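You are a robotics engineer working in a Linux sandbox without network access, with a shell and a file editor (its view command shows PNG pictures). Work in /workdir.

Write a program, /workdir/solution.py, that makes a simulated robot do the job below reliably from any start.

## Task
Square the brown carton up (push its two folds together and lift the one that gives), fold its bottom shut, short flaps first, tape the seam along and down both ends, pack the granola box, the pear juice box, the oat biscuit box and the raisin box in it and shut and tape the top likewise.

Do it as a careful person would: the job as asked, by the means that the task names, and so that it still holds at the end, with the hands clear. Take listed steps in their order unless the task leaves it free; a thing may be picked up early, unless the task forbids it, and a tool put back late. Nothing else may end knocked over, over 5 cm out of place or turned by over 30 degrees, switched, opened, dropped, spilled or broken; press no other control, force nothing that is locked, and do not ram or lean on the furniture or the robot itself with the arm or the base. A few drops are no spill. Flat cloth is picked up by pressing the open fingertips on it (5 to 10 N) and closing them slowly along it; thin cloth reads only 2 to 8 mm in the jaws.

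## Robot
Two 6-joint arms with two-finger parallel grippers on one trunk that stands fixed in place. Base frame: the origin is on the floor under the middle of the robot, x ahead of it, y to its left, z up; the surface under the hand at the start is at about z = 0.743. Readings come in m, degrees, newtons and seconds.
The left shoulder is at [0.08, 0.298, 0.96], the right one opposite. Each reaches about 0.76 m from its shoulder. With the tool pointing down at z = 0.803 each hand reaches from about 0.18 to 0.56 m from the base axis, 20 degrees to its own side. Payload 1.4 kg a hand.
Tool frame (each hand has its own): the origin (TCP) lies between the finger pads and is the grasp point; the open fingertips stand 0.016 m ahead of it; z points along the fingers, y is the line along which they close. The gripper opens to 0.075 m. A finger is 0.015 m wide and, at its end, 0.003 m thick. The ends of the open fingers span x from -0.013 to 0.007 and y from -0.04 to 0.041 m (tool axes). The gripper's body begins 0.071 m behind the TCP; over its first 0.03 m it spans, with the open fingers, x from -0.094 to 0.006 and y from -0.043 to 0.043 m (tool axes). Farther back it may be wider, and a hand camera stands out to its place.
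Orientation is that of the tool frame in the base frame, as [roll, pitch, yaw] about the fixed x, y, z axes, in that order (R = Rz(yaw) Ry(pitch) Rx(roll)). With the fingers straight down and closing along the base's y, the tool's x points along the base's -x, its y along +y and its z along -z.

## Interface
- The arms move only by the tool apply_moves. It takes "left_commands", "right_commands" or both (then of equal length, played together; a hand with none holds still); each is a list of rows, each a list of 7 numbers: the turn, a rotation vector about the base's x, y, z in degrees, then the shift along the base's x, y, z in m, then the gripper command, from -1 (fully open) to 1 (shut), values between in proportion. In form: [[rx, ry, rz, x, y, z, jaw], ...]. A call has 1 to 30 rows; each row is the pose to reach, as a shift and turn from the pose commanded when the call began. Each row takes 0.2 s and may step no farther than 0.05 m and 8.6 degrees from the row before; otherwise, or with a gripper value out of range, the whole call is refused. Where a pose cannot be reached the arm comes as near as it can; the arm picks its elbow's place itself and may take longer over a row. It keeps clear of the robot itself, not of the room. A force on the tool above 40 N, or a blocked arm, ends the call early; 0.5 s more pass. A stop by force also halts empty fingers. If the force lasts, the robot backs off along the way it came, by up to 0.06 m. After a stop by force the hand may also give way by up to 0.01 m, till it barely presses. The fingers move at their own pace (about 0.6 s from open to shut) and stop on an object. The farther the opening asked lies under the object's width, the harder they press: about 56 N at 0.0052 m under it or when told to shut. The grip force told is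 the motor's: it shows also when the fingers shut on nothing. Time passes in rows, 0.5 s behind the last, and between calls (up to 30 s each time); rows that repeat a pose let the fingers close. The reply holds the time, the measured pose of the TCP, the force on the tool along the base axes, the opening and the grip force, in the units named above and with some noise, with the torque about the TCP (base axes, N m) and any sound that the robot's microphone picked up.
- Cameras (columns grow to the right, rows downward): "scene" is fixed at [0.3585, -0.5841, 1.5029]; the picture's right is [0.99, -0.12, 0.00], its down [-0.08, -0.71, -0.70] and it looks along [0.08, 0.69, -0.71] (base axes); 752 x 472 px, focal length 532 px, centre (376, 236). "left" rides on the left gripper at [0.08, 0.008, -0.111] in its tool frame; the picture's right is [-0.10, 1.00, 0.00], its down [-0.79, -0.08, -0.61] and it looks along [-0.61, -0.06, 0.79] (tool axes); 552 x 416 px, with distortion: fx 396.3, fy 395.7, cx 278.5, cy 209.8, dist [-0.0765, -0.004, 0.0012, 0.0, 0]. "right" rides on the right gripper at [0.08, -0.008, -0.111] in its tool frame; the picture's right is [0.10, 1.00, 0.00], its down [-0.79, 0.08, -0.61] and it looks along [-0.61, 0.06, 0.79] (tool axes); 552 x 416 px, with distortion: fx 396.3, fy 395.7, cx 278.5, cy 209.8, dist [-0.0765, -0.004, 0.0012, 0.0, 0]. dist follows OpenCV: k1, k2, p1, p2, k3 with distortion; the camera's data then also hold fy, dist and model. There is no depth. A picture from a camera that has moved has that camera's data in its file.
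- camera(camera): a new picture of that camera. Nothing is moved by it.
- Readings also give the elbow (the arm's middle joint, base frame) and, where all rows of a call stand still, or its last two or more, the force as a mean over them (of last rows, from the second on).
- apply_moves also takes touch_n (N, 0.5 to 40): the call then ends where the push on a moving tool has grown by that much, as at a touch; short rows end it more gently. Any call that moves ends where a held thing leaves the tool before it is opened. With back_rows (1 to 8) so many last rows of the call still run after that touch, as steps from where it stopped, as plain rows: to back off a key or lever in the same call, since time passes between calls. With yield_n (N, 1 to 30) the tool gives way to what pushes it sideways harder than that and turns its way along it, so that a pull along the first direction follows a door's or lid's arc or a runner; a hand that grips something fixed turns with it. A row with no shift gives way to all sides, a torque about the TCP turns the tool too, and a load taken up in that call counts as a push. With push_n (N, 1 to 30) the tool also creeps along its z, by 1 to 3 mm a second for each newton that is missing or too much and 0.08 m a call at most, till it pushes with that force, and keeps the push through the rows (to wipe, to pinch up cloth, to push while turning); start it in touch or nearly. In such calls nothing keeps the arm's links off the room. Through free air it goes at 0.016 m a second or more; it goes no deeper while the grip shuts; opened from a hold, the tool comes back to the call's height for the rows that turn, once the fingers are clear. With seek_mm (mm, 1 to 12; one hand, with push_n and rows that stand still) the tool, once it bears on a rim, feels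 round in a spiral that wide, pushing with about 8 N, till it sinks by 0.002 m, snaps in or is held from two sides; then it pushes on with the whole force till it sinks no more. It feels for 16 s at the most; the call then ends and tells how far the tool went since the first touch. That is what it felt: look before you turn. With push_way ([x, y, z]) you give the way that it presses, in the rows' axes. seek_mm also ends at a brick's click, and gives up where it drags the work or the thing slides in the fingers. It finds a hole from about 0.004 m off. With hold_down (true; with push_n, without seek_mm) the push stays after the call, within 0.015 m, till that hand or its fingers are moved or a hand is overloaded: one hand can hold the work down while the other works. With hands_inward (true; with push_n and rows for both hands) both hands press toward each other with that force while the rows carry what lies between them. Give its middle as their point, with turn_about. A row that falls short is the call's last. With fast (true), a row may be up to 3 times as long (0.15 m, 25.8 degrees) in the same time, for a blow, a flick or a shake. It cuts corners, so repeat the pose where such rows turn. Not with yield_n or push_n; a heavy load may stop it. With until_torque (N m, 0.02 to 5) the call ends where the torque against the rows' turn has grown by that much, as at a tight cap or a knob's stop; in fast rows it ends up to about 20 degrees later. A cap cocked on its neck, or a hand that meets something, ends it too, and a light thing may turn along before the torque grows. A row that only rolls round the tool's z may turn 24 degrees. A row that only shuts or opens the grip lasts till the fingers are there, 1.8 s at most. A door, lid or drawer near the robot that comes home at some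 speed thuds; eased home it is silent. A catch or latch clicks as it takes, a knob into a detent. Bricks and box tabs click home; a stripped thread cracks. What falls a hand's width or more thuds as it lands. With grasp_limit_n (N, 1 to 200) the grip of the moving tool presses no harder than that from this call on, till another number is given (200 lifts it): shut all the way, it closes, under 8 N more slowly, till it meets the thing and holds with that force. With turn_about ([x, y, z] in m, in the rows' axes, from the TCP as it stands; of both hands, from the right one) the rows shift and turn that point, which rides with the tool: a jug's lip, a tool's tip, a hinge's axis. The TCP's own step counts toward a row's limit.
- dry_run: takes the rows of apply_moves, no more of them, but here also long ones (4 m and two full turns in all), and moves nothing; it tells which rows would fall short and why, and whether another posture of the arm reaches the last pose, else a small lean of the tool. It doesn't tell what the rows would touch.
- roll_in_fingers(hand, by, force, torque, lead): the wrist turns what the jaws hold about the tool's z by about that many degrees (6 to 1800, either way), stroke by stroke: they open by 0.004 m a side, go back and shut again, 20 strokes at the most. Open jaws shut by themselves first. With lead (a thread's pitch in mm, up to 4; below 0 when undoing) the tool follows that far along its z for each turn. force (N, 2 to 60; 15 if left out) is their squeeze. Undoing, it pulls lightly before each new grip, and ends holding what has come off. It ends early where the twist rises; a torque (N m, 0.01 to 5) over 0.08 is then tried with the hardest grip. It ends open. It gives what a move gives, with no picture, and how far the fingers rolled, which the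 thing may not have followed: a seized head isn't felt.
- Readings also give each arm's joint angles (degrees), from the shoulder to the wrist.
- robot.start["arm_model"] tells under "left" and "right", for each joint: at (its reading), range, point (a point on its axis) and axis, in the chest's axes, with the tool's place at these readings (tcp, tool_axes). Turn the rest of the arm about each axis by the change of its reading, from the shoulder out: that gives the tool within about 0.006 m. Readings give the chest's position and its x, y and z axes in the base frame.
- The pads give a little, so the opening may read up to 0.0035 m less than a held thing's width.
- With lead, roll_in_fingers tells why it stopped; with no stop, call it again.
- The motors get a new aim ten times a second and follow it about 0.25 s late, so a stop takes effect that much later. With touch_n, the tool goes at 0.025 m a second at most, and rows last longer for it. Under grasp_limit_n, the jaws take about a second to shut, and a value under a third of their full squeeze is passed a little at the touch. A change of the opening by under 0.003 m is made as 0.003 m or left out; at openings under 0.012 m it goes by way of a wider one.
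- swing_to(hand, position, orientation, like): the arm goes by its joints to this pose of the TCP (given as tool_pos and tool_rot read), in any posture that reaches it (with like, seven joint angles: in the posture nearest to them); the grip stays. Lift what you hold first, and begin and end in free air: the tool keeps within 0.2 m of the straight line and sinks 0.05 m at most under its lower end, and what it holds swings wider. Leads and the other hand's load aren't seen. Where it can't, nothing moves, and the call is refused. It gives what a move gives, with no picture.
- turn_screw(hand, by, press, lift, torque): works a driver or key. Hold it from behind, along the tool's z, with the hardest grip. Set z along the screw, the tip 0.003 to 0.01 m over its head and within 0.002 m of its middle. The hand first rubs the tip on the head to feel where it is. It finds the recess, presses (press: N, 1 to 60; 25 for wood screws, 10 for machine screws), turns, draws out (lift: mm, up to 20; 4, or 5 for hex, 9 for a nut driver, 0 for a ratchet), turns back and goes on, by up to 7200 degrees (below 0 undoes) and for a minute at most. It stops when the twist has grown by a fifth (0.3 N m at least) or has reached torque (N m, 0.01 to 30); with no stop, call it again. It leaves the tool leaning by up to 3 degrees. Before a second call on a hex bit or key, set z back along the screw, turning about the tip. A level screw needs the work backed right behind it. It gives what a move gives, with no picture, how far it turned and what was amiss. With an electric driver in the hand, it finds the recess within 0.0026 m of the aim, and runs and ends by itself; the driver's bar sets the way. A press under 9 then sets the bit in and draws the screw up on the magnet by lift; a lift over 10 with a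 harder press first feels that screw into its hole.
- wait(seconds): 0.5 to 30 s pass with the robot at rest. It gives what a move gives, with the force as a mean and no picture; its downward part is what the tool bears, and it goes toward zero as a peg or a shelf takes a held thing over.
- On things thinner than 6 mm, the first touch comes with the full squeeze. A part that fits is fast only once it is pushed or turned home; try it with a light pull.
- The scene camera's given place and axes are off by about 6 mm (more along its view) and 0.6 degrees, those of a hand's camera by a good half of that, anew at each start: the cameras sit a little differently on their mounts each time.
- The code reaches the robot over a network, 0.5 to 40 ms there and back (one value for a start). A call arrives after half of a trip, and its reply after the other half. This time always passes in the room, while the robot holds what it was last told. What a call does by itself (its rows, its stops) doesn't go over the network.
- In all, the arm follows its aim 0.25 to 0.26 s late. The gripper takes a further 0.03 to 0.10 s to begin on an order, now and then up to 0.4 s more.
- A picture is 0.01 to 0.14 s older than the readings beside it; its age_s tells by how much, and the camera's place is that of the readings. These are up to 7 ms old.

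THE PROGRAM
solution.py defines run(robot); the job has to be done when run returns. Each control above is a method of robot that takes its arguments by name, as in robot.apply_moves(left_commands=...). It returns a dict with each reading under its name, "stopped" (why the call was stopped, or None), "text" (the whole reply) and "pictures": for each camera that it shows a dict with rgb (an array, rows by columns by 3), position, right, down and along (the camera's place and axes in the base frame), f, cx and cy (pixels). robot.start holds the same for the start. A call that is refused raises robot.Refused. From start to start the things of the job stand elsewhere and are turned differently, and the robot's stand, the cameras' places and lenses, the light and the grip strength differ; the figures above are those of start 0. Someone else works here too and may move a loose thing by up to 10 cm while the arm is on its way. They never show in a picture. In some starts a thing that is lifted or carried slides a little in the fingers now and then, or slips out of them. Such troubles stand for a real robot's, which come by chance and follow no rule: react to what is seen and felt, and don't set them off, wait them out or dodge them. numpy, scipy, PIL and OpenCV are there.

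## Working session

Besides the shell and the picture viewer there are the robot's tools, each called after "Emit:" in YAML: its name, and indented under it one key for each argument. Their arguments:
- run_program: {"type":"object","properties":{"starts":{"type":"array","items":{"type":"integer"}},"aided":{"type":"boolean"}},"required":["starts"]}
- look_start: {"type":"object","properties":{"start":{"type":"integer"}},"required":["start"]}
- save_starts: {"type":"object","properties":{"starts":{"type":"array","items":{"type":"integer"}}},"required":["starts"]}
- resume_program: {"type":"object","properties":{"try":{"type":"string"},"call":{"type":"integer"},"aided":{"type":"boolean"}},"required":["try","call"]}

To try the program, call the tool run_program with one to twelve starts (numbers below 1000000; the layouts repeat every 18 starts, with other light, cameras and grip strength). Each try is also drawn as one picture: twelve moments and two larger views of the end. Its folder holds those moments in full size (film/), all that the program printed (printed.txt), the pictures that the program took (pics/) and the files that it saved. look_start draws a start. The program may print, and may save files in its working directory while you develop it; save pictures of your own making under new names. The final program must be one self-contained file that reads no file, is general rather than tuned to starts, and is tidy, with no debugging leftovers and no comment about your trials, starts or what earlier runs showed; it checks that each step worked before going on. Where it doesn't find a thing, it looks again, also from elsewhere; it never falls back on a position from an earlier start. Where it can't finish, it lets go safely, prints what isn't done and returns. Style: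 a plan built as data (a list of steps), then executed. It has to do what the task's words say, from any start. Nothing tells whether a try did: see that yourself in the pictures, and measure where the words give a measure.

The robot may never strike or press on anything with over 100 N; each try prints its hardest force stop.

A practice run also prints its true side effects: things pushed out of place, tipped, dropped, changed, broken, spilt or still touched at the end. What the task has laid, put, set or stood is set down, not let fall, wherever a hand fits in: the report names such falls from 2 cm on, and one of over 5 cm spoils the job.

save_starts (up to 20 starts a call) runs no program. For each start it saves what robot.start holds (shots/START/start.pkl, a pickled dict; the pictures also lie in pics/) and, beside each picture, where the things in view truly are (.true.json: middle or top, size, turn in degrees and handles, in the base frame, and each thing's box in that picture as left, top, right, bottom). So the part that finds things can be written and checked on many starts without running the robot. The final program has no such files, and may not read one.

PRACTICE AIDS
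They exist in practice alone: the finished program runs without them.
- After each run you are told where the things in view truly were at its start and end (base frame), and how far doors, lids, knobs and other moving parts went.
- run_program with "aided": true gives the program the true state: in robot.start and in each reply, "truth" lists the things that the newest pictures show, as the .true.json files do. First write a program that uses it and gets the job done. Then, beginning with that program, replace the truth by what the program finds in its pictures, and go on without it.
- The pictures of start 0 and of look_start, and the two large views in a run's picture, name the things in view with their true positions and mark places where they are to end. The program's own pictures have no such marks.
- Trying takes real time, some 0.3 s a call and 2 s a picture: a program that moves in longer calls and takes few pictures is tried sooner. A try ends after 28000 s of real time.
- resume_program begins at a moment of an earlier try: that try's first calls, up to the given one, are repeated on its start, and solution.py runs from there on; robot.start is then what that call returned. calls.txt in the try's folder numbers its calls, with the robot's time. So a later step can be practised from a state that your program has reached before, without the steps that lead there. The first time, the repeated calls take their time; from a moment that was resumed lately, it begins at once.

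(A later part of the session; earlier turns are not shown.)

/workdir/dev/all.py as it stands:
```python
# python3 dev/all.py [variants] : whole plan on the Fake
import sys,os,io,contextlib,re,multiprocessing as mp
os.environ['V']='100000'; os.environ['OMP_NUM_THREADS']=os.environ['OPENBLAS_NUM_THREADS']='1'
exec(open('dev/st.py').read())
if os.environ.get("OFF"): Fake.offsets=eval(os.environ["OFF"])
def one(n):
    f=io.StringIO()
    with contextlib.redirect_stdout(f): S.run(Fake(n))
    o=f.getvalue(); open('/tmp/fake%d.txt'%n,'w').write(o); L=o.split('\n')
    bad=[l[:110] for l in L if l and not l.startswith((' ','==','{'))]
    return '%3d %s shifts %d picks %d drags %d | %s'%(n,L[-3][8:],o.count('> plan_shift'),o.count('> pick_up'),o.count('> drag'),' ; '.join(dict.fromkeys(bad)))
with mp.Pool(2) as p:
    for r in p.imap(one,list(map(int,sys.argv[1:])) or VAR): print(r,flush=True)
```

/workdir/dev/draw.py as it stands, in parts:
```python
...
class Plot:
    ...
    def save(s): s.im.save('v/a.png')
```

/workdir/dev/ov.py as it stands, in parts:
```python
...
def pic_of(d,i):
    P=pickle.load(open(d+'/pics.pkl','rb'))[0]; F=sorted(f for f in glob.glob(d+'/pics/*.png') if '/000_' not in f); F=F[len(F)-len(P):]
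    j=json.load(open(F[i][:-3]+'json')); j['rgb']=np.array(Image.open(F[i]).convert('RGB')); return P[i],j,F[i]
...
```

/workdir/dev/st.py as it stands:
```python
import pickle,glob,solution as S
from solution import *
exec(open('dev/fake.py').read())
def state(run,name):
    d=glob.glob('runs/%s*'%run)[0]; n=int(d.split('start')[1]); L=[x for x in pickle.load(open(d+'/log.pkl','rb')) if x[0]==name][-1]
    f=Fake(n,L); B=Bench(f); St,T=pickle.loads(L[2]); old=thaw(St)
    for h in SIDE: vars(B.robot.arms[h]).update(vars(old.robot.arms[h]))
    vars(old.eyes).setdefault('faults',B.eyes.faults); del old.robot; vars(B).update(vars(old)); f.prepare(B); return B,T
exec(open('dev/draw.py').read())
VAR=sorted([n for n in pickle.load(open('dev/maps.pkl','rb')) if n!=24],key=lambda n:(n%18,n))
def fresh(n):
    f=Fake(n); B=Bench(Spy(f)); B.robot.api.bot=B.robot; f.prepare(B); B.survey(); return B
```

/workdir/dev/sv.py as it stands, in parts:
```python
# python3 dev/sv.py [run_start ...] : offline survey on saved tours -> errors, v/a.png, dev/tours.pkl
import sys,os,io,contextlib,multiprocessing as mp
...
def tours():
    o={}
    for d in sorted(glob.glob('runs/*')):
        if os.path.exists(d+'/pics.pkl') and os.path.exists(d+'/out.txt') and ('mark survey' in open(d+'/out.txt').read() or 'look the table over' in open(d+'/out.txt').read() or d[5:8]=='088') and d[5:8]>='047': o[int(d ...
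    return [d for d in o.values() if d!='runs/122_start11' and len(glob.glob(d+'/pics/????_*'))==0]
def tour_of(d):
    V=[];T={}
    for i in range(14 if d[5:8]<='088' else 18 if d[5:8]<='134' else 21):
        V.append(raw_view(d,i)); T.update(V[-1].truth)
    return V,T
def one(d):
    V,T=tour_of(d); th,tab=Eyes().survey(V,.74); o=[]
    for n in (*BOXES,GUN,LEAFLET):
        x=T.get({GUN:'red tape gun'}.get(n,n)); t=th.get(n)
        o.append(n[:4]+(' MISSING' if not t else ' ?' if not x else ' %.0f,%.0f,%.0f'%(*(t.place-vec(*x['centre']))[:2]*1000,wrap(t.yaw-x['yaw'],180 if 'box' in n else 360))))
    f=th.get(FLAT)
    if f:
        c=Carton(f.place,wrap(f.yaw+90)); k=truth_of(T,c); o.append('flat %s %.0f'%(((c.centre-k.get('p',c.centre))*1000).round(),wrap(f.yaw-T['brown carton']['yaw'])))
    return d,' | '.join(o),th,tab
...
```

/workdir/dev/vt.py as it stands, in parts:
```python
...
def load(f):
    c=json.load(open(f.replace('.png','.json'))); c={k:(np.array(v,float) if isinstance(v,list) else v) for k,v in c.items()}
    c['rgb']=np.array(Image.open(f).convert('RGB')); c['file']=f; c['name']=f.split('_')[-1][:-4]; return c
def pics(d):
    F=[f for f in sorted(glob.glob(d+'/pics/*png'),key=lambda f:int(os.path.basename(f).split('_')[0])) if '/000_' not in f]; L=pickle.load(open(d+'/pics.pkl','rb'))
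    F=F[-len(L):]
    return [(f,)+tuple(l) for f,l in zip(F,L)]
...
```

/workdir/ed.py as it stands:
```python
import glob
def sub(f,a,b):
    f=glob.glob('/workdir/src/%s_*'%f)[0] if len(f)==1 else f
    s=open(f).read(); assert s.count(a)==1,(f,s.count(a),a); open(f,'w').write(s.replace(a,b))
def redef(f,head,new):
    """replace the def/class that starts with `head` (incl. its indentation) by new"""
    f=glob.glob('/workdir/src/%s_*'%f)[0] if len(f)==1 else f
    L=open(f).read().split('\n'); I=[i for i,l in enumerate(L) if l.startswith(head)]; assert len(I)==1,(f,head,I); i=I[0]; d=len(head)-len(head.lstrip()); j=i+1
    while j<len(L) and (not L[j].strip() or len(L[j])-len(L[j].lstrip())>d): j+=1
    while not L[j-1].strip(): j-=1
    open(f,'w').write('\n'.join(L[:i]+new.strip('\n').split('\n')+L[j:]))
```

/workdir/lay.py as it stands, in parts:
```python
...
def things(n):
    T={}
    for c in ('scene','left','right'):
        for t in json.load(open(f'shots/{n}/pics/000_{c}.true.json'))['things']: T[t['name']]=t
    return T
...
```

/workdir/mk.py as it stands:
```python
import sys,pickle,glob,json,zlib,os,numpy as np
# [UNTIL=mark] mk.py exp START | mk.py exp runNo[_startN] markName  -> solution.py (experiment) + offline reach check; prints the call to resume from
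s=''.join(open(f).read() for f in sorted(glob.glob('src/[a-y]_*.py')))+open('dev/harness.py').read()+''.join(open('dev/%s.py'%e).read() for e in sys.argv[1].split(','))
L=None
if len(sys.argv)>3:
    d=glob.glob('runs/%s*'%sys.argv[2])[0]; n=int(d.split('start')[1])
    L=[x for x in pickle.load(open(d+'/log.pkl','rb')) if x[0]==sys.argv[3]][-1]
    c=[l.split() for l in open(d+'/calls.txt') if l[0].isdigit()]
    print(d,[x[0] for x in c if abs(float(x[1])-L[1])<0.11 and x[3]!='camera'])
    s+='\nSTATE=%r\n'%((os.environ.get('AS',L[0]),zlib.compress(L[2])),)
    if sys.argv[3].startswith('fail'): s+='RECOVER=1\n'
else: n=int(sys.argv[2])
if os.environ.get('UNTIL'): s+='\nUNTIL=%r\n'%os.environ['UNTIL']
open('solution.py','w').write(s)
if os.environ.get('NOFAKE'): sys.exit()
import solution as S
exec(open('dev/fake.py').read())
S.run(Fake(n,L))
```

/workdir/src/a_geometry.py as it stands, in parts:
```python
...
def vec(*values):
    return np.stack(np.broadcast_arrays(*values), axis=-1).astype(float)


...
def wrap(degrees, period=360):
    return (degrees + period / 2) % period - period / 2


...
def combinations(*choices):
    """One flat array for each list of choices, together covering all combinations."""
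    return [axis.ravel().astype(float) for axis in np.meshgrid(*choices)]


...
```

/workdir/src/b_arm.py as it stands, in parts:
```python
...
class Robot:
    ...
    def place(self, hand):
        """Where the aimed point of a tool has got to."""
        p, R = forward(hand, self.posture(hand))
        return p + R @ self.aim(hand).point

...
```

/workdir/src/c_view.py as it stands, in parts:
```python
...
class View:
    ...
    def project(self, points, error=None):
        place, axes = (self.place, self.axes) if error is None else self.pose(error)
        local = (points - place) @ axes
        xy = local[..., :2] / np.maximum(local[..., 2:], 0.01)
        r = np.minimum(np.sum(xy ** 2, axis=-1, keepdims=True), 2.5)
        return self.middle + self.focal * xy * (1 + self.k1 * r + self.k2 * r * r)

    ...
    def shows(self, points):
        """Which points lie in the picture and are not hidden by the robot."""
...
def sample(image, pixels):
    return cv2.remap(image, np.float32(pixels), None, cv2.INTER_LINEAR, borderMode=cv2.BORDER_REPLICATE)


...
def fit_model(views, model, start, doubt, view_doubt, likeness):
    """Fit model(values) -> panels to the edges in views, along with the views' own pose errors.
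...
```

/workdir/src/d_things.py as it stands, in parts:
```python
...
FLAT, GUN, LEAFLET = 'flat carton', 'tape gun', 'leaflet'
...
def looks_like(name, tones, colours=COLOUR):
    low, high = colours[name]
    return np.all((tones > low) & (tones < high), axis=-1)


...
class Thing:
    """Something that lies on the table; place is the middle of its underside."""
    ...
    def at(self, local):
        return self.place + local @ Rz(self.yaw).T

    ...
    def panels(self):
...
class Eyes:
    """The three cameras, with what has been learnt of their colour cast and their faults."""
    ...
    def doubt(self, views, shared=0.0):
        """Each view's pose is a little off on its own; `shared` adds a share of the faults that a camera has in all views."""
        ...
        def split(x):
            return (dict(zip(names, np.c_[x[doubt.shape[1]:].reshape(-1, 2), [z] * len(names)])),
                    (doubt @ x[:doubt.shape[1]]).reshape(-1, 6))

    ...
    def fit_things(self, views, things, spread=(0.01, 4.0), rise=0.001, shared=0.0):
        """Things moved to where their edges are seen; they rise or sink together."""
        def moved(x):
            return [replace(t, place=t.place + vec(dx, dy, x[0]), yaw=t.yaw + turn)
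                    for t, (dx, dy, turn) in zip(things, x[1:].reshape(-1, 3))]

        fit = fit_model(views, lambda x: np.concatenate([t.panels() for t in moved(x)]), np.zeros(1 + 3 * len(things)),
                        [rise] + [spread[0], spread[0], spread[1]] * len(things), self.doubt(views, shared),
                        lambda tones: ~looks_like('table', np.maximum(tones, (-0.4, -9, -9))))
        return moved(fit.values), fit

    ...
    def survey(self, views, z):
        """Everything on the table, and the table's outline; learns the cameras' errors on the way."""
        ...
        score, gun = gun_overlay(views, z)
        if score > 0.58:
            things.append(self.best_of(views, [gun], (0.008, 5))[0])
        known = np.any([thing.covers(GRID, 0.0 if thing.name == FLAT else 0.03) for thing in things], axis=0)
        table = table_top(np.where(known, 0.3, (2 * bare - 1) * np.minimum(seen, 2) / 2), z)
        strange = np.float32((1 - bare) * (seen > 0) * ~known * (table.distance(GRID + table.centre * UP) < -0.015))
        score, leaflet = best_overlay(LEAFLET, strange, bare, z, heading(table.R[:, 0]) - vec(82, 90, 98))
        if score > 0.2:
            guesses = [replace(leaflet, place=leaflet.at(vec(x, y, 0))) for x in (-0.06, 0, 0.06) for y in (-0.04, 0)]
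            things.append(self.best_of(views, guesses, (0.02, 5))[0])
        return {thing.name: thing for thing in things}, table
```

```bash
cd /workdir && cat > dev/t.py <<'E'
LIB=1
exec(open('dev/sv.py').read())
from PIL import Image
def job(d):
    V,T=tour_of(d); E=Eyes(); th,tab=E.survey(V,.74); x=T.get(LEAFLET); L=th.get(LEAFLET)
    print(d,x,list(T))
    tr=Thing(LEAFLET,vec(*x['centre'][:2],L.place[2]),x['yaw'])
    P=pickle.load(open(d+'/pics.pkl','rb')); files=sorted(glob.glob(d+'/pics/*.png'))
    idx=[2]+sorted(range(len(V)),key=lambda i:-(V[i].camera!='scene')*V[i].shows(tr.at(vec(*combinations(np.linspace(-.2,.2,5),(-.09,0),(0,.1,.2))))).sum())[:2]
    ims=[]
    for i in idx:
        im=np.array(Image.open(files[i]).convert('RGB'))
        for t,c in ((L,(255,0,0)),(tr,(0,255,0))):
            cv2.polylines(im,[np.int32(V[i].project(t.panels()[0]))],True,c,1)
        ims.append(cv2.resize(im,(int(im.shape[1]*330/im.shape[0]),330),interpolation=cv2.INTER_AREA))
    return np.hstack(ims)
with mp.Pool(2) as p: R=p.map(job,['runs/'+a.replace('_','_start') for a in '134_2050 134_24 119_215'.split()])
Image.fromarray(np.vstack(R)).save('v/a.png')
E
time python3 -c "exec(open('dev/t.py').read())"
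```

```text
runs/134_start2050 {'name': 'leaflet', 'centre': [0.65, -0.259, 0.877], 'size': [0.42, 0.193, 0.265], 'yaw': -107.0, 'tilt': 0, 'foot_top_z': [0.744, 1.009]} ['brown carton', 'granola box', 'brown carton inside', 'pear juice box', 'oat biscuit box', 'raisin box', 'brown carton front bottom flap', 'brown carton back bottom flap', 'brown carton back wall', 'brown carton left bottom flap', 'brown carton left wall', 'brown carton front top flap', 'brown carton back top flap', 'brown carton left top flap', 'red tape gun', 'brown carton right top flap', 'leaflet']
runs/134_start24 {'name': 'leaflet', 'centre': [0.401, 0.584, 0.879], 'size': [0.42, 0.193, 0.265], 'yaw': -173.0, 'tilt': 0, 'foot_top_z': [0.747, 1.012]} ['brown carton', 'granola box', 'brown carton inside', 'pear juice box', 'oat biscuit box', 'raisin box', 'leaflet', 'water glass', 'brown carton left top flap', 'brown carton front top flap', 'brown carton left bottom flap']
runs/119_start215 {'name': 'leaflet', 'centre': [0.605, -0.444, 0.878], 'size': [0.42, 0.193, 0.265], 'yaw': -128.0, 'tilt': 0, 'foot_top_z': [0.746, 1.011]} ['brown carton', 'granola box', 'brown carton inside', 'pear juice box', 'oat biscuit box', 'raisin box', 'brown carton front bottom flap', 'brown carton left bottom flap', 'brown carton back bottom flap', 'brown carton left wall', 'brown carton back wall', 'brown carton left top flap', 'brown carton front top flap', 'brown carton back top flap', 'red tape gun', 'leaflet', 'brown carton right bottom flap']Traceback (most recent call last):
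  File "<string>", line 1, in <module>
    exec(open('dev/t.py').read())
    ~~~~^^^^^^^^^^^^^^^^^^^^^^^^^
  File "<string>", line 18, in <module>
    return _nx.concatenate(arrs, 0, dtype=dtype, casting=casting)
           ~~~~~~~~~~~~~~~^^^^^^^^^^^^^^^^^^^^^^^^^^^^^^^^^^^^^^^
ValueError: all the input array dimensions except for the concatenation axis must match exactly, but along dimension 1, the array at index 0 has size 1487 and the array at index 1 has size 1399

real	0m40.868s
user	1m0.765s
sys	0m1.183s
```

View /workdir/v/a.png

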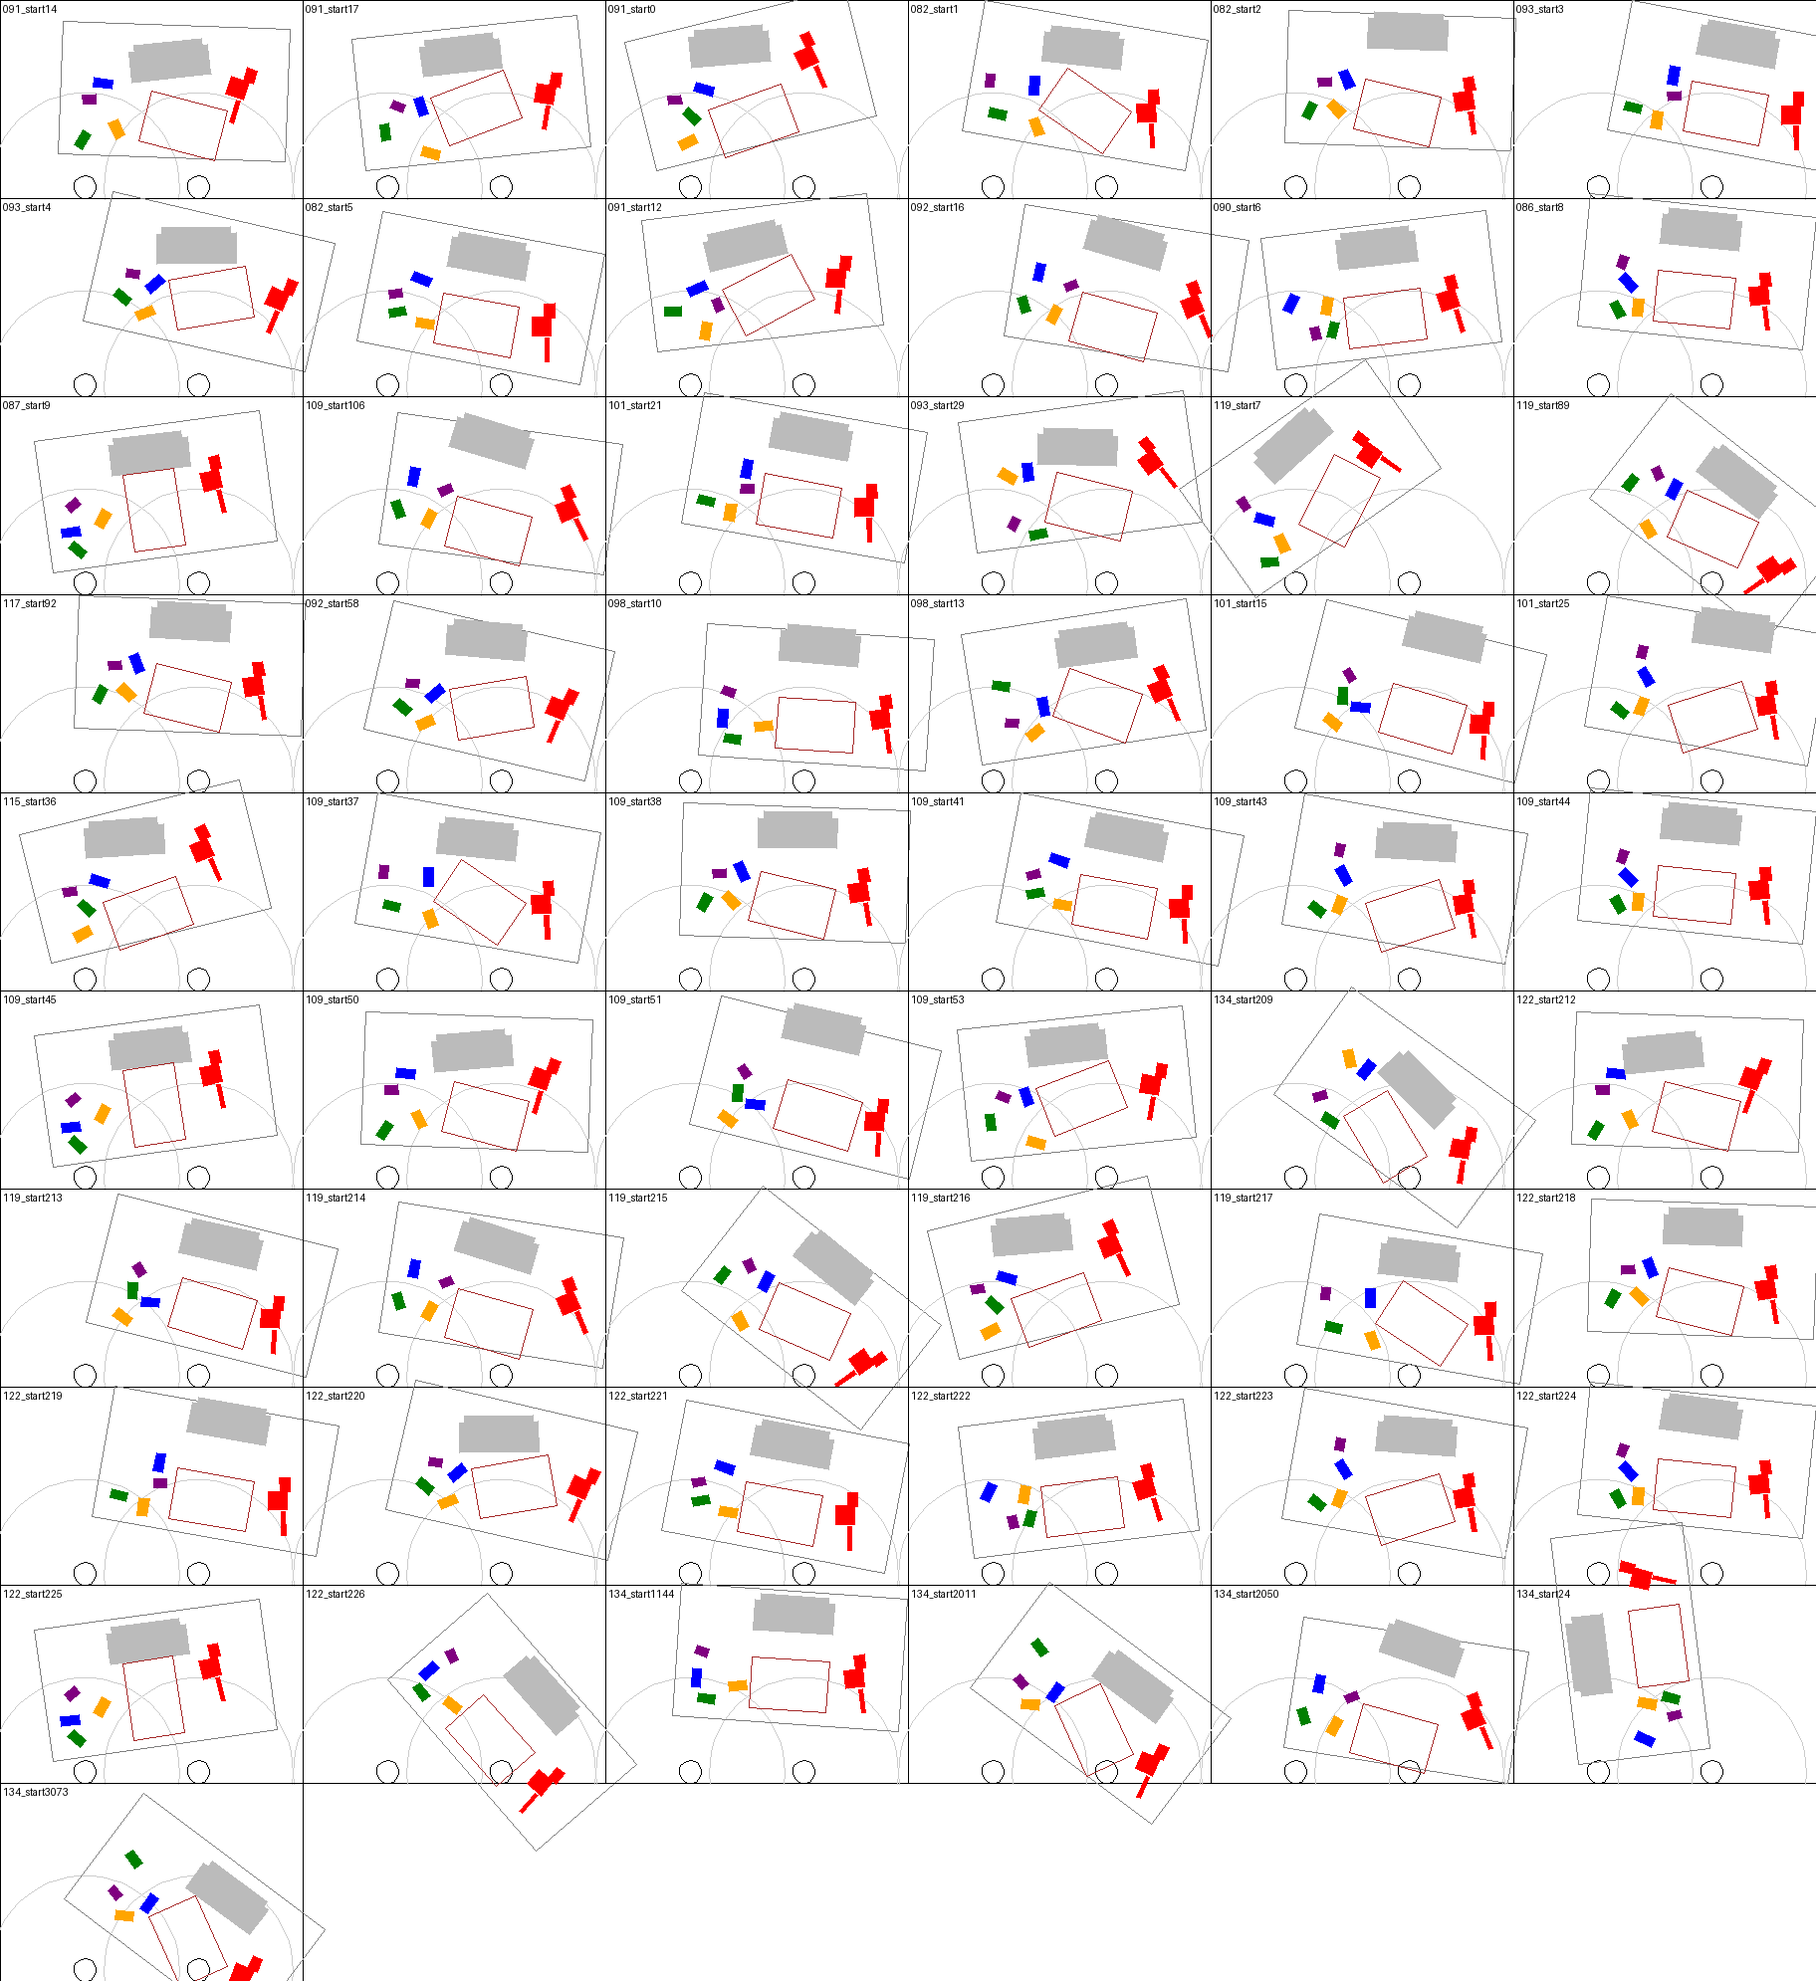

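```bash
cd /workdir && sed -i 's/Image.fromarray(np.vstack(R))/Image.fromarray(np.vstack([r[:,:1399] for r in R]))/; s/    print(d,x,list(T))//' dev/t.py && python3 -c "exec(open('dev/t.py').read())"
```

```text
(no output)
```

View /workdir/v/a.png

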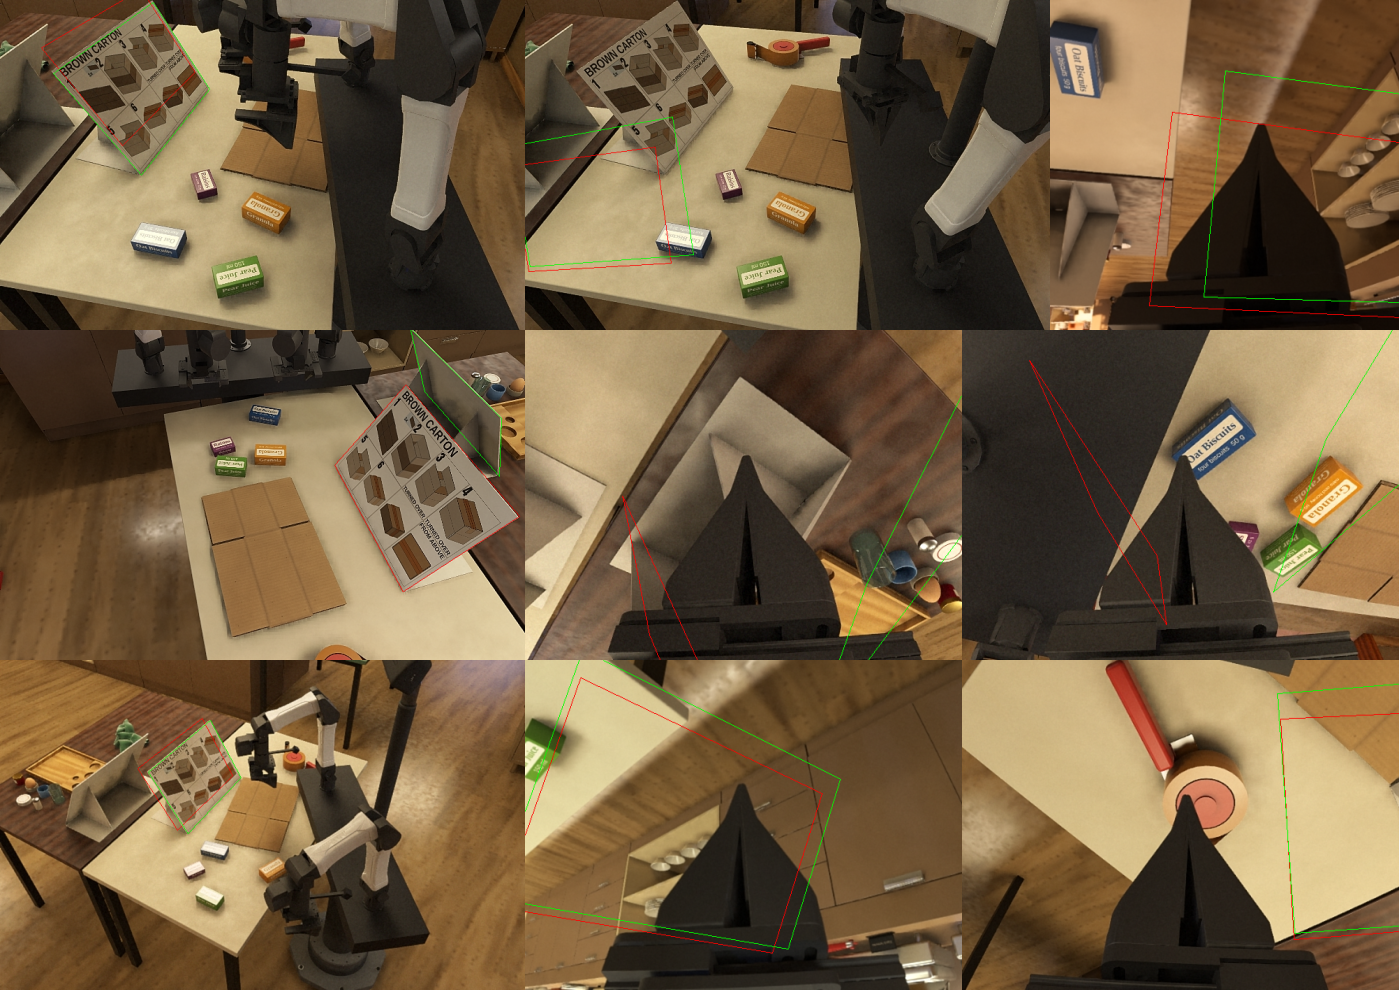

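```bash
cd /workdir && sed -n 105,200p src/c_view.py
```

```text
    def __init__(self, view, panels, error, likeness, reach):
        self.view = view
        starts, ends = panels.reshape(-1, 3), np.roll(panels, -1, axis=1).reshape(-1, 3)
        length = np.linalg.norm(view.project(starts, error) - view.project(ends, error), axis=1)
        count = np.clip(np.rint(length / 20), 1, 9).astype(int) * (length > 7)
        edge = np.repeat(np.arange(len(count)), count)
        share = np.concatenate([(np.arange(n) + 0.5) / max(n, 1) for n in count])
        spread = share[:, None] + np.linspace(-0.4, 0.4, 7) / count[edge, None]
        points = starts[edge, None] + (ends - starts)[edge, None] * spread[..., None]
        moved = copy.copy(view)
        moved.correct(error)
        probes = points[:, ::3].reshape(-1, 3)
        seen = (moved.shows(probes) & ~behind(panels, moved.place, probes)).reshape(-1, 3).all(axis=1)
        middles = points[:, 3]
        twin = np.triu(np.linalg.norm(middles[:, None] - middles, axis=-1) < 0.003, 1)
        seen &= ~np.any(twin & seen[:, None], axis=0)
        self.edge, self.share = edge[seen], share[seen]
        self.normal, self.found, self.weight = np.zeros((0, 2)), np.zeros((0, 4)), np.zeros((0, 4))
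        if seen.any():
            self.search(moved.project(points[seen]), moved.project(panels.mean(axis=1))[self.edge // 4], likeness, reach)

    def search(self, pixels, inner, likeness, reach):
        way = pixels[:, -1] - pixels[:, 0]
        normal = way[:, ::-1] * (1, -1) / np.linalg.norm(way, axis=1, keepdims=True)
        self.normal = normal * np.where(np.sum(normal * (pixels[:, 3] - inner), axis=1) < 0, -1, 1)[:, None]
        offsets = np.arange(-reach - 4, reach + 5)
        grid = (pixels[:, :, None] + self.normal[:, None, None] * offsets[:, None]).reshape(-1, len(offsets), 2)
        tones = sample(self.view.tones, grid).reshape(len(pixels), 7, -1, 3).mean(axis=1)
        free = sample(self.view.free, grid).reshape(len(pixels), 7, -1).min(axis=1)[:, 4:-4]
        step = np.linalg.norm((tones[:, 4:-2] + tones[:, 5:-1] - tones[:, 2:-4] - tones[:, 1:-5]) * (0.5, 1, 1), axis=-1)
        before, here, after = step[:, :-2], step[:, 1:-1], step[:, 2:]
        weight = (here > before) * (here >= after) * free * here ** 2 / (here ** 2 + 0.16 ** 2)
        weight = weight * (0.15 + 0.85 * likeness(tones[:, 1:-7]))
        exact = offsets[4:-4] + np.clip(0.5 * (after - before) / np.maximum(2 * here - before - after, 1e-6), -0.5, 0.5)
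        best = np.argsort(-weight, axis=1)[:, :4]
        self.weight = np.take_along_axis(weight, best, axis=1)
        self.found = np.take_along_axis(exact, best, axis=1) + np.sum(pixels[:, 3] * self.normal, axis=1, keepdims=True)

    def expected(self, panels, error):
        start, end = panels.reshape(-1, 3)[self.edge], np.roll(panels, -1, axis=1).reshape(-1, 3)[self.edge]
        return np.sum(self.view.project(start + (end - start) * self.share[:, None], error) * self.normal, axis=1)


@dataclass
class Fit:
    values: np.ndarray      # the model's parameters
    errors: np.ndarray      # the pose error of each view
    support: float          # the share of the expected edges that were found
    evidence: float         # how many pieces of edge were found


def agree(slopes, found, weight, trials, blurs):
    """Pull trial solutions toward the nearest steps in tone; gives the best one and how well each piece fits."""
    for blur in blurs:
        miss = found - (trials @ slopes.T)[..., None]
        match = weight * np.exp(-0.5 * (miss / blur) ** 2)
        total = match.sum(axis=-1)
        score = np.log(0.25 + np.minimum(total, 1)).sum(axis=1) - 0.5 * np.sum(trials ** 2, axis=1)
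        keep = np.argsort(-score)[:24]
        trust = match[keep] / (0.25 + total[keep, :, None]) / blur ** 2
        normal = (slopes.T * trust.sum(axis=-1)[:, None]) @ slopes + np.eye(slopes.shape[1])
        trials = np.linalg.solve(normal, (np.sum(trust * found, axis=-1) @ slopes)[..., None])[..., 0]
    return trials[0], np.minimum(total[keep[0]], 1)


def fit_model(views, model, start, doubt, view_doubt, likeness):
    """Fit model(values) -> panels to the edges in views, along with the views' own pose errors.

    doubt is the standard deviation of each value; view_doubt maps unit unknowns to the views' errors.
    """
    count = len(start)
    scale = linalg.block_diag(np.diag(doubt), view_doubt)
    origin = np.r_[start, np.zeros(6 * len(views))]
    nudges = np.r_[np.asarray(doubt) * 0.01 + 1e-9, np.tile(np.repeat([0.01, 1e-4], 3), len(views))]
    unknown, match = np.zeros(scale.shape[1]), np.zeros(1)
    for reach, tries, blurs in ((36, 500, (9, 8, 7, 6, 5, 4, 3, 2.5, 2, 2)), (14, 60, (5, 4, 3, 2, 1.5, 1.5)),
                                (5, 0, (2, 1.5, 1.5))):
        x = origin + scale @ unknown
        panels, errors = model(x[:count]), x[count:].reshape(-1, 6)
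        edges = [Edges(view, panels, error, likeness, reach) for view, error in zip(views, errors)]
        now = [e.expected(panels, error) for e, error in zip(edges, errors)]
        if sum(map(len, now)) < 4:
            return Fit(x[:count], errors, 0.0, 0.0)
        nudged = [model(x[:count] + nudge) for nudge in np.diag(nudges[:count])]
        by_value = np.vstack([np.array([e.expected(p, error) - n for p in nudged]).T
                              for e, error, n in zip(edges, errors, now)])
        by_error = linalg.block_diag(*[np.array([e.expected(panels, error + d) - n for d in np.diag(nudges[-6:])]).T
                                       for e, error, n in zip(edges, errors, now)])
        slopes = np.hstack([by_value, by_error]) / nudges @ scale
        found = np.vstack([e.found for e in edges]) + (slopes @ unknown - np.concatenate(now))[:, None]
        scatter = np.random.default_rng(0).normal(0, reach / 36, (tries, len(unknown)))
        unknown, match = agree(slopes, found, np.vstack([e.weight for e in edges]),
                               np.vstack([unknown, unknown + scatter]), blurs)
    x = origin + scale @ unknown
    return Fit(x[:count], x[count:].reshape(-1, 6), float(match.mean()), float(match.sum()))
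```

```bash
cd /workdir && cat > dev/t.py <<'E'
LIB=1
exec(open('dev/sv.py').read())
def job(d):
    V,T=tour_of(d); E=Eyes(); th,tab=E.survey(V,.74); x=T.get(LEAFLET); L=th.get(LEAFLET)
    if L is None: return d+' none'
    o=[d[5:]]
    def rep(t,fit): return '%s %.2f/%.0f'%(('%.0f,%.0f,%.0f'%(*(t.place-vec(*x['centre']))[:2]*1000,wrap(t.yaw-x['yaw']))) if x else '%.0f,%.0f'%(*t.place[:2]*1000,),fit.support,fit.evidence)
    if x:
        tr=Thing(LEAFLET,vec(*x['centre'][:2],L.place[2]),x['yaw']); P=tr.panels()[0]; c=P.mean(axis=0)
        pts=np.vstack([P[i]+(P[(i+1)%4]-P[i])*np.linspace(.05,.95,20)[:,None] for i in range(4)]); pts=c+(pts-c)*.975
        t=np.vstack([sample(v.tones,v.project(pts)[None])[0][v.shows(pts)] for v in V]); o.append(np.percentile(t,(10,50,90),axis=0).round(2).tolist())
    g=[replace(L,place=L.at(vec(a,b,0))) for a in (-.08,0,.08) for b in (-.08,-.04,0)]
    for lk in (lambda t:~looks_like('table', np.maximum(t, (-0.4, -9, -9))), lambda t:~looks_like('table',t), lambda t:np.ones(t.shape[:-1]), lambda t:np.all((t>(-1.6,-.08,-.3))&(t<(0.3,.16,.1)),axis=-1)):
        R=[]
        for t0 in g:
            mv=lambda q:replace(t0,place=t0.place+vec(q[0],q[1],0),yaw=t0.yaw+q[2])
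            f=fit_model(V,lambda q:mv(q).panels(),np.zeros(3),[.02,.02,5],E.doubt(V),lk); R.append((mv(f.values),f))
        o.append(rep(*max(R,key=lambda r:r[1].support*r[1].evidence)))
    return ' | '.join(map(str,o))
with mp.Pool(2) as p:
    for r in p.imap(job,['runs/'+a.replace('_','_start') for a in '134_2050 119_215 098_10 134_209 122_226 134_2011 122_212 091_14 109_50 119_213 101_15 109_51'.split()]): print(r)
E
time python3 -c "exec(open('dev/t.py').read())" | sed 's/\([0-9]\.[0-9][0-9]\)[0-9]*/\1/g'
```

```text
134_start2050 | [[-0.73, 0.0, -0.07], [-0.44, 0.02, -0.04], [-0.26, 0.04, 0.03]] | 57,-90,-0 0.29/34 | -4,-12,0 0.49/61 | 4,-2,-0 0.65/83 | 5,-3,-0 0.66/84
119_start215 | [[-0.42, -0.01, -0.1], [-0.22, 0.01, -0.05], [-0.13, 0.04, -0.0]] | 37,-28,-1 0.38/41 | 5,9,0 0.43/49 | 1,-0,-0 0.70/78 | 1,-0,-0 0.70/77
098_start10 | [[-0.36, -0.01, -0.11], [-0.26, 0.02, -0.07], [-0.16, 0.04, -0.03]] | 46,1,-1 0.41/45 | 46,-2,-1 0.47/52 | -1,-1,0 0.72/93 | -2,-0,0 0.72/92
134_start209 | [[-0.46, -0.0, -0.1], [-0.35, 0.02, -0.04], [-0.25, 0.05, 0.0]] | -1,-0,-0 0.38/48 | -7,1,-0 0.53/66 | -2,-1,-0 0.69/87 | -3,-1,-1 0.68/86
122_start226 | [[-0.31, -0.02, -0.11], [-0.21, -0.01, -0.09], [-0.12, 0.01, -0.07]] | -1,-0,1 0.67/70 | -2,-0,1 0.69/73 | -1,-0,1 0.73/76 | -1,-0,1 0.73/77
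134_start2011 | [[-0.67, 0.01, -0.1], [-0.33, 0.02, -0.06], [-0.22, 0.05, -0.01]] | -3,-0,-1 0.36/47 | -9,-1,0 0.53/70 | -2,1,-1 0.66/85 | -2,1,-1 0.66/85
122_start212 | 709,59 0.30/41 | 701,58 0.37/52 | 734,-144 0.66/78 | 734,-144 0.66/77
091_start14 | 734,-146 0.53/65 | 734,-146 0.54/66 | 733,-146 0.67/82 | 733,-146 0.67/82
109_start50 | 733,-146 0.41/47 | 731,-147 0.52/60 | 731,-147 0.72/82 | 731,-147 0.73/83
119_start213 | 761,-420 0.38/43 | 758,-422 0.42/48 | 759,-421 0.70/80 | 759,-421 0.70/80
101_start15 | 827,-487 0.41/43 | 829,-486 0.44/45 | 760,-426 0.67/85 | 760,-425 0.67/85
109_start51 | 831,-413 0.33/39 | 753,-429 0.39/50 | 756,-422 0.72/95 | 757,-422 0.72/95
real	2m54.777s
user	5m28.675s
sys	0m4.450s
```

```bash
cd /workdir && python3 - <<'E'
exec(open('ed.py').read())
sub('d','''        """Things moved to where their edges are seen; they rise or sink together."""''','''        """Things moved to where their edges are seen; they rise or sink together. Only the leaflet may have the table's tone."""''')
sub('d',"lambda tones: ~looks_like('table', np.maximum(tones, (-0.4, -9, -9))))","lambda tones: ~looks_like('table', np.maximum(tones, (-0.4, -9, -9))) | (things[0].name == LEAFLET))")
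sub('d',"for x in (-0.06, 0, 0.06) for y in (-0.04, 0)]","for x in np.arange(-2, 3) * 0.07 for y in (-0.08, -0.04, 0)]")
E
python3 mk.py p 14 | tail -1; sed -i "s/o.append(n\[:4\]+(' MISSING' if not t else ' ?' if not x/o.append(n[:4]+(' MISSING' if not t else ' @%.0f,%.0f,%.0f'%(*t.place[:2]*1000,t.yaw) if not x/" dev/sv.py;  python3 dev/sv.py > /tmp/sv.txt 2>&1; echo done
```

```text
kinematics ok, cpu 25
Still running in the background as job /tmp/bash_jobs.1000/aaafbdd7d22a (pid 29972).
```

```bash
cd /workdir && python3 - <<'E'
import re,collections
G=collections.defaultdict(list)
for l in open('/tmp/sv.txt'):
    m=re.match(r'\d+_start(\d+).*leaf (\S+)',l)
    if m: G[int(m[1])%18].append(m[1]+':'+m[2])
    else: print(l[:100])
for k in sorted(G): print(k,' '.join(G[k]))
E
```

```text
0 0:@809,93,-85 36:@810,90,-86 216:@809,94,-85
1 1:@801,-178,-96 37:@805,-177,-96 217:@673,-354,-96
2 2:@847,-253,-92 92:@896,-262,-92 38:@854,-255,-91 218:@849,-255,-92
3 3:@820,-441,-101 21:@840,-341,-101 219:@826,-433,-99
4 4:@803,-290,-89 58:@733,-170,-90 220:@803,-288,-89
5 5:@746,-239,-101 41:@819,-408,-101 221:@749,-242,-101
6 6:@792,-123,-83 222:@787,-125,-83 24:276,-230,-180
7 7:@795,321,-48 25:@791,-337,-93 43:@791,-338,-93 223:@792,-338,-93
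8 8:@886,-243,-96 44:@885,-244,-96 224:@884,-244,-96
9 9:@753,-38,-83 45:@749,-40,-83 225:@753,-35,-83
10 10:-2,-1,-0 226:-1,0,1 1144:@895,-249,-94
11 29:@778,-149,-90 209:-2,-1,-0
12 12:@804,12,-77
13 13:@785,-234,-81 2011:-2,-1,-1 3073:-3,-1,-0
14 14:@733,-146,-84 50:@732,-146,-84 212:@734,-146,-84
15 15:@758,-417,-104 51:@757,-421,-104 213:@759,-422,-104
16 16:@783,-375,-106 106:@751,-273,-106 214:@754,-282,-107 2050:4,-2,-0
17 17:@764,-85,-84 89:-1,1,-1 53:@765,-86,-84 215:2,-0,-0
```

```bash
cd /workdir && grep -n "^VAR" dev/st.py; python3 dev/all.py > /tmp/all.txt 2>&1; python3 dev/all.py 226 2011 3073 209 215 217 2050 1144 >> /tmp/all.txt 2>&1; echo done
```

```text
10:VAR=sorted([n for n in pickle.load(open('dev/maps.pkl','rb')) if n!=24],key=lambda n:(n%18,n))
Still running in the background as job /tmp/bash_jobs.1000/03b1bf18848a (pid 30142).
```

```bash
cd /workdir; wc -l /tmp/all.txt; grep -v '| $' /tmp/all.txt | cut -c1-420
```

```text
65 /tmp/all.txt
 37 end 1062.1 cpu 32 shifts 8 picks 10 drags 0 | pack a box: the carton was in the way of a box
2011 end 1224.3 cpu 70 shifts 10 picks 12 drags 2 | pack a box: the carton was in the way of a box
3073 end 1420.5 cpu 168 shifts 13 picks 9 drags 9 | pack a box: the carton was in the way of a box
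 15 end 1170.7 cpu 65 shifts 8 picks 8 drags 4 | pack a box: the carton was in the way of a box
 51 end 1210.9 cpu 67 shifts 8 picks 10 drags 4 | pack a box: the carton was in the way of a box
213 end 1191.4 cpu 66 shifts 8 picks 9 drags 4 | pack a box: the carton was in the way of a box
 89 end 1119.0 cpu 48 shifts 7 picks 13 drags 1 | pack a box: the carton was in the way of a box
2011 end 1224.3 cpu 72 shifts 10 picks 12 drags 2 | pack a box: the carton was in the way of a box
3073 end 1420.5 cpu 173 shifts 13 picks 9 drags 9 | pack a box: the carton was in the way of a box
```

```bash
cd /workdir && NOFAKE=1 python3 mk.py p 14 | tail -1; rm -rf old/src_135; cp -r src old/src_135
```

```text
(no output)
```

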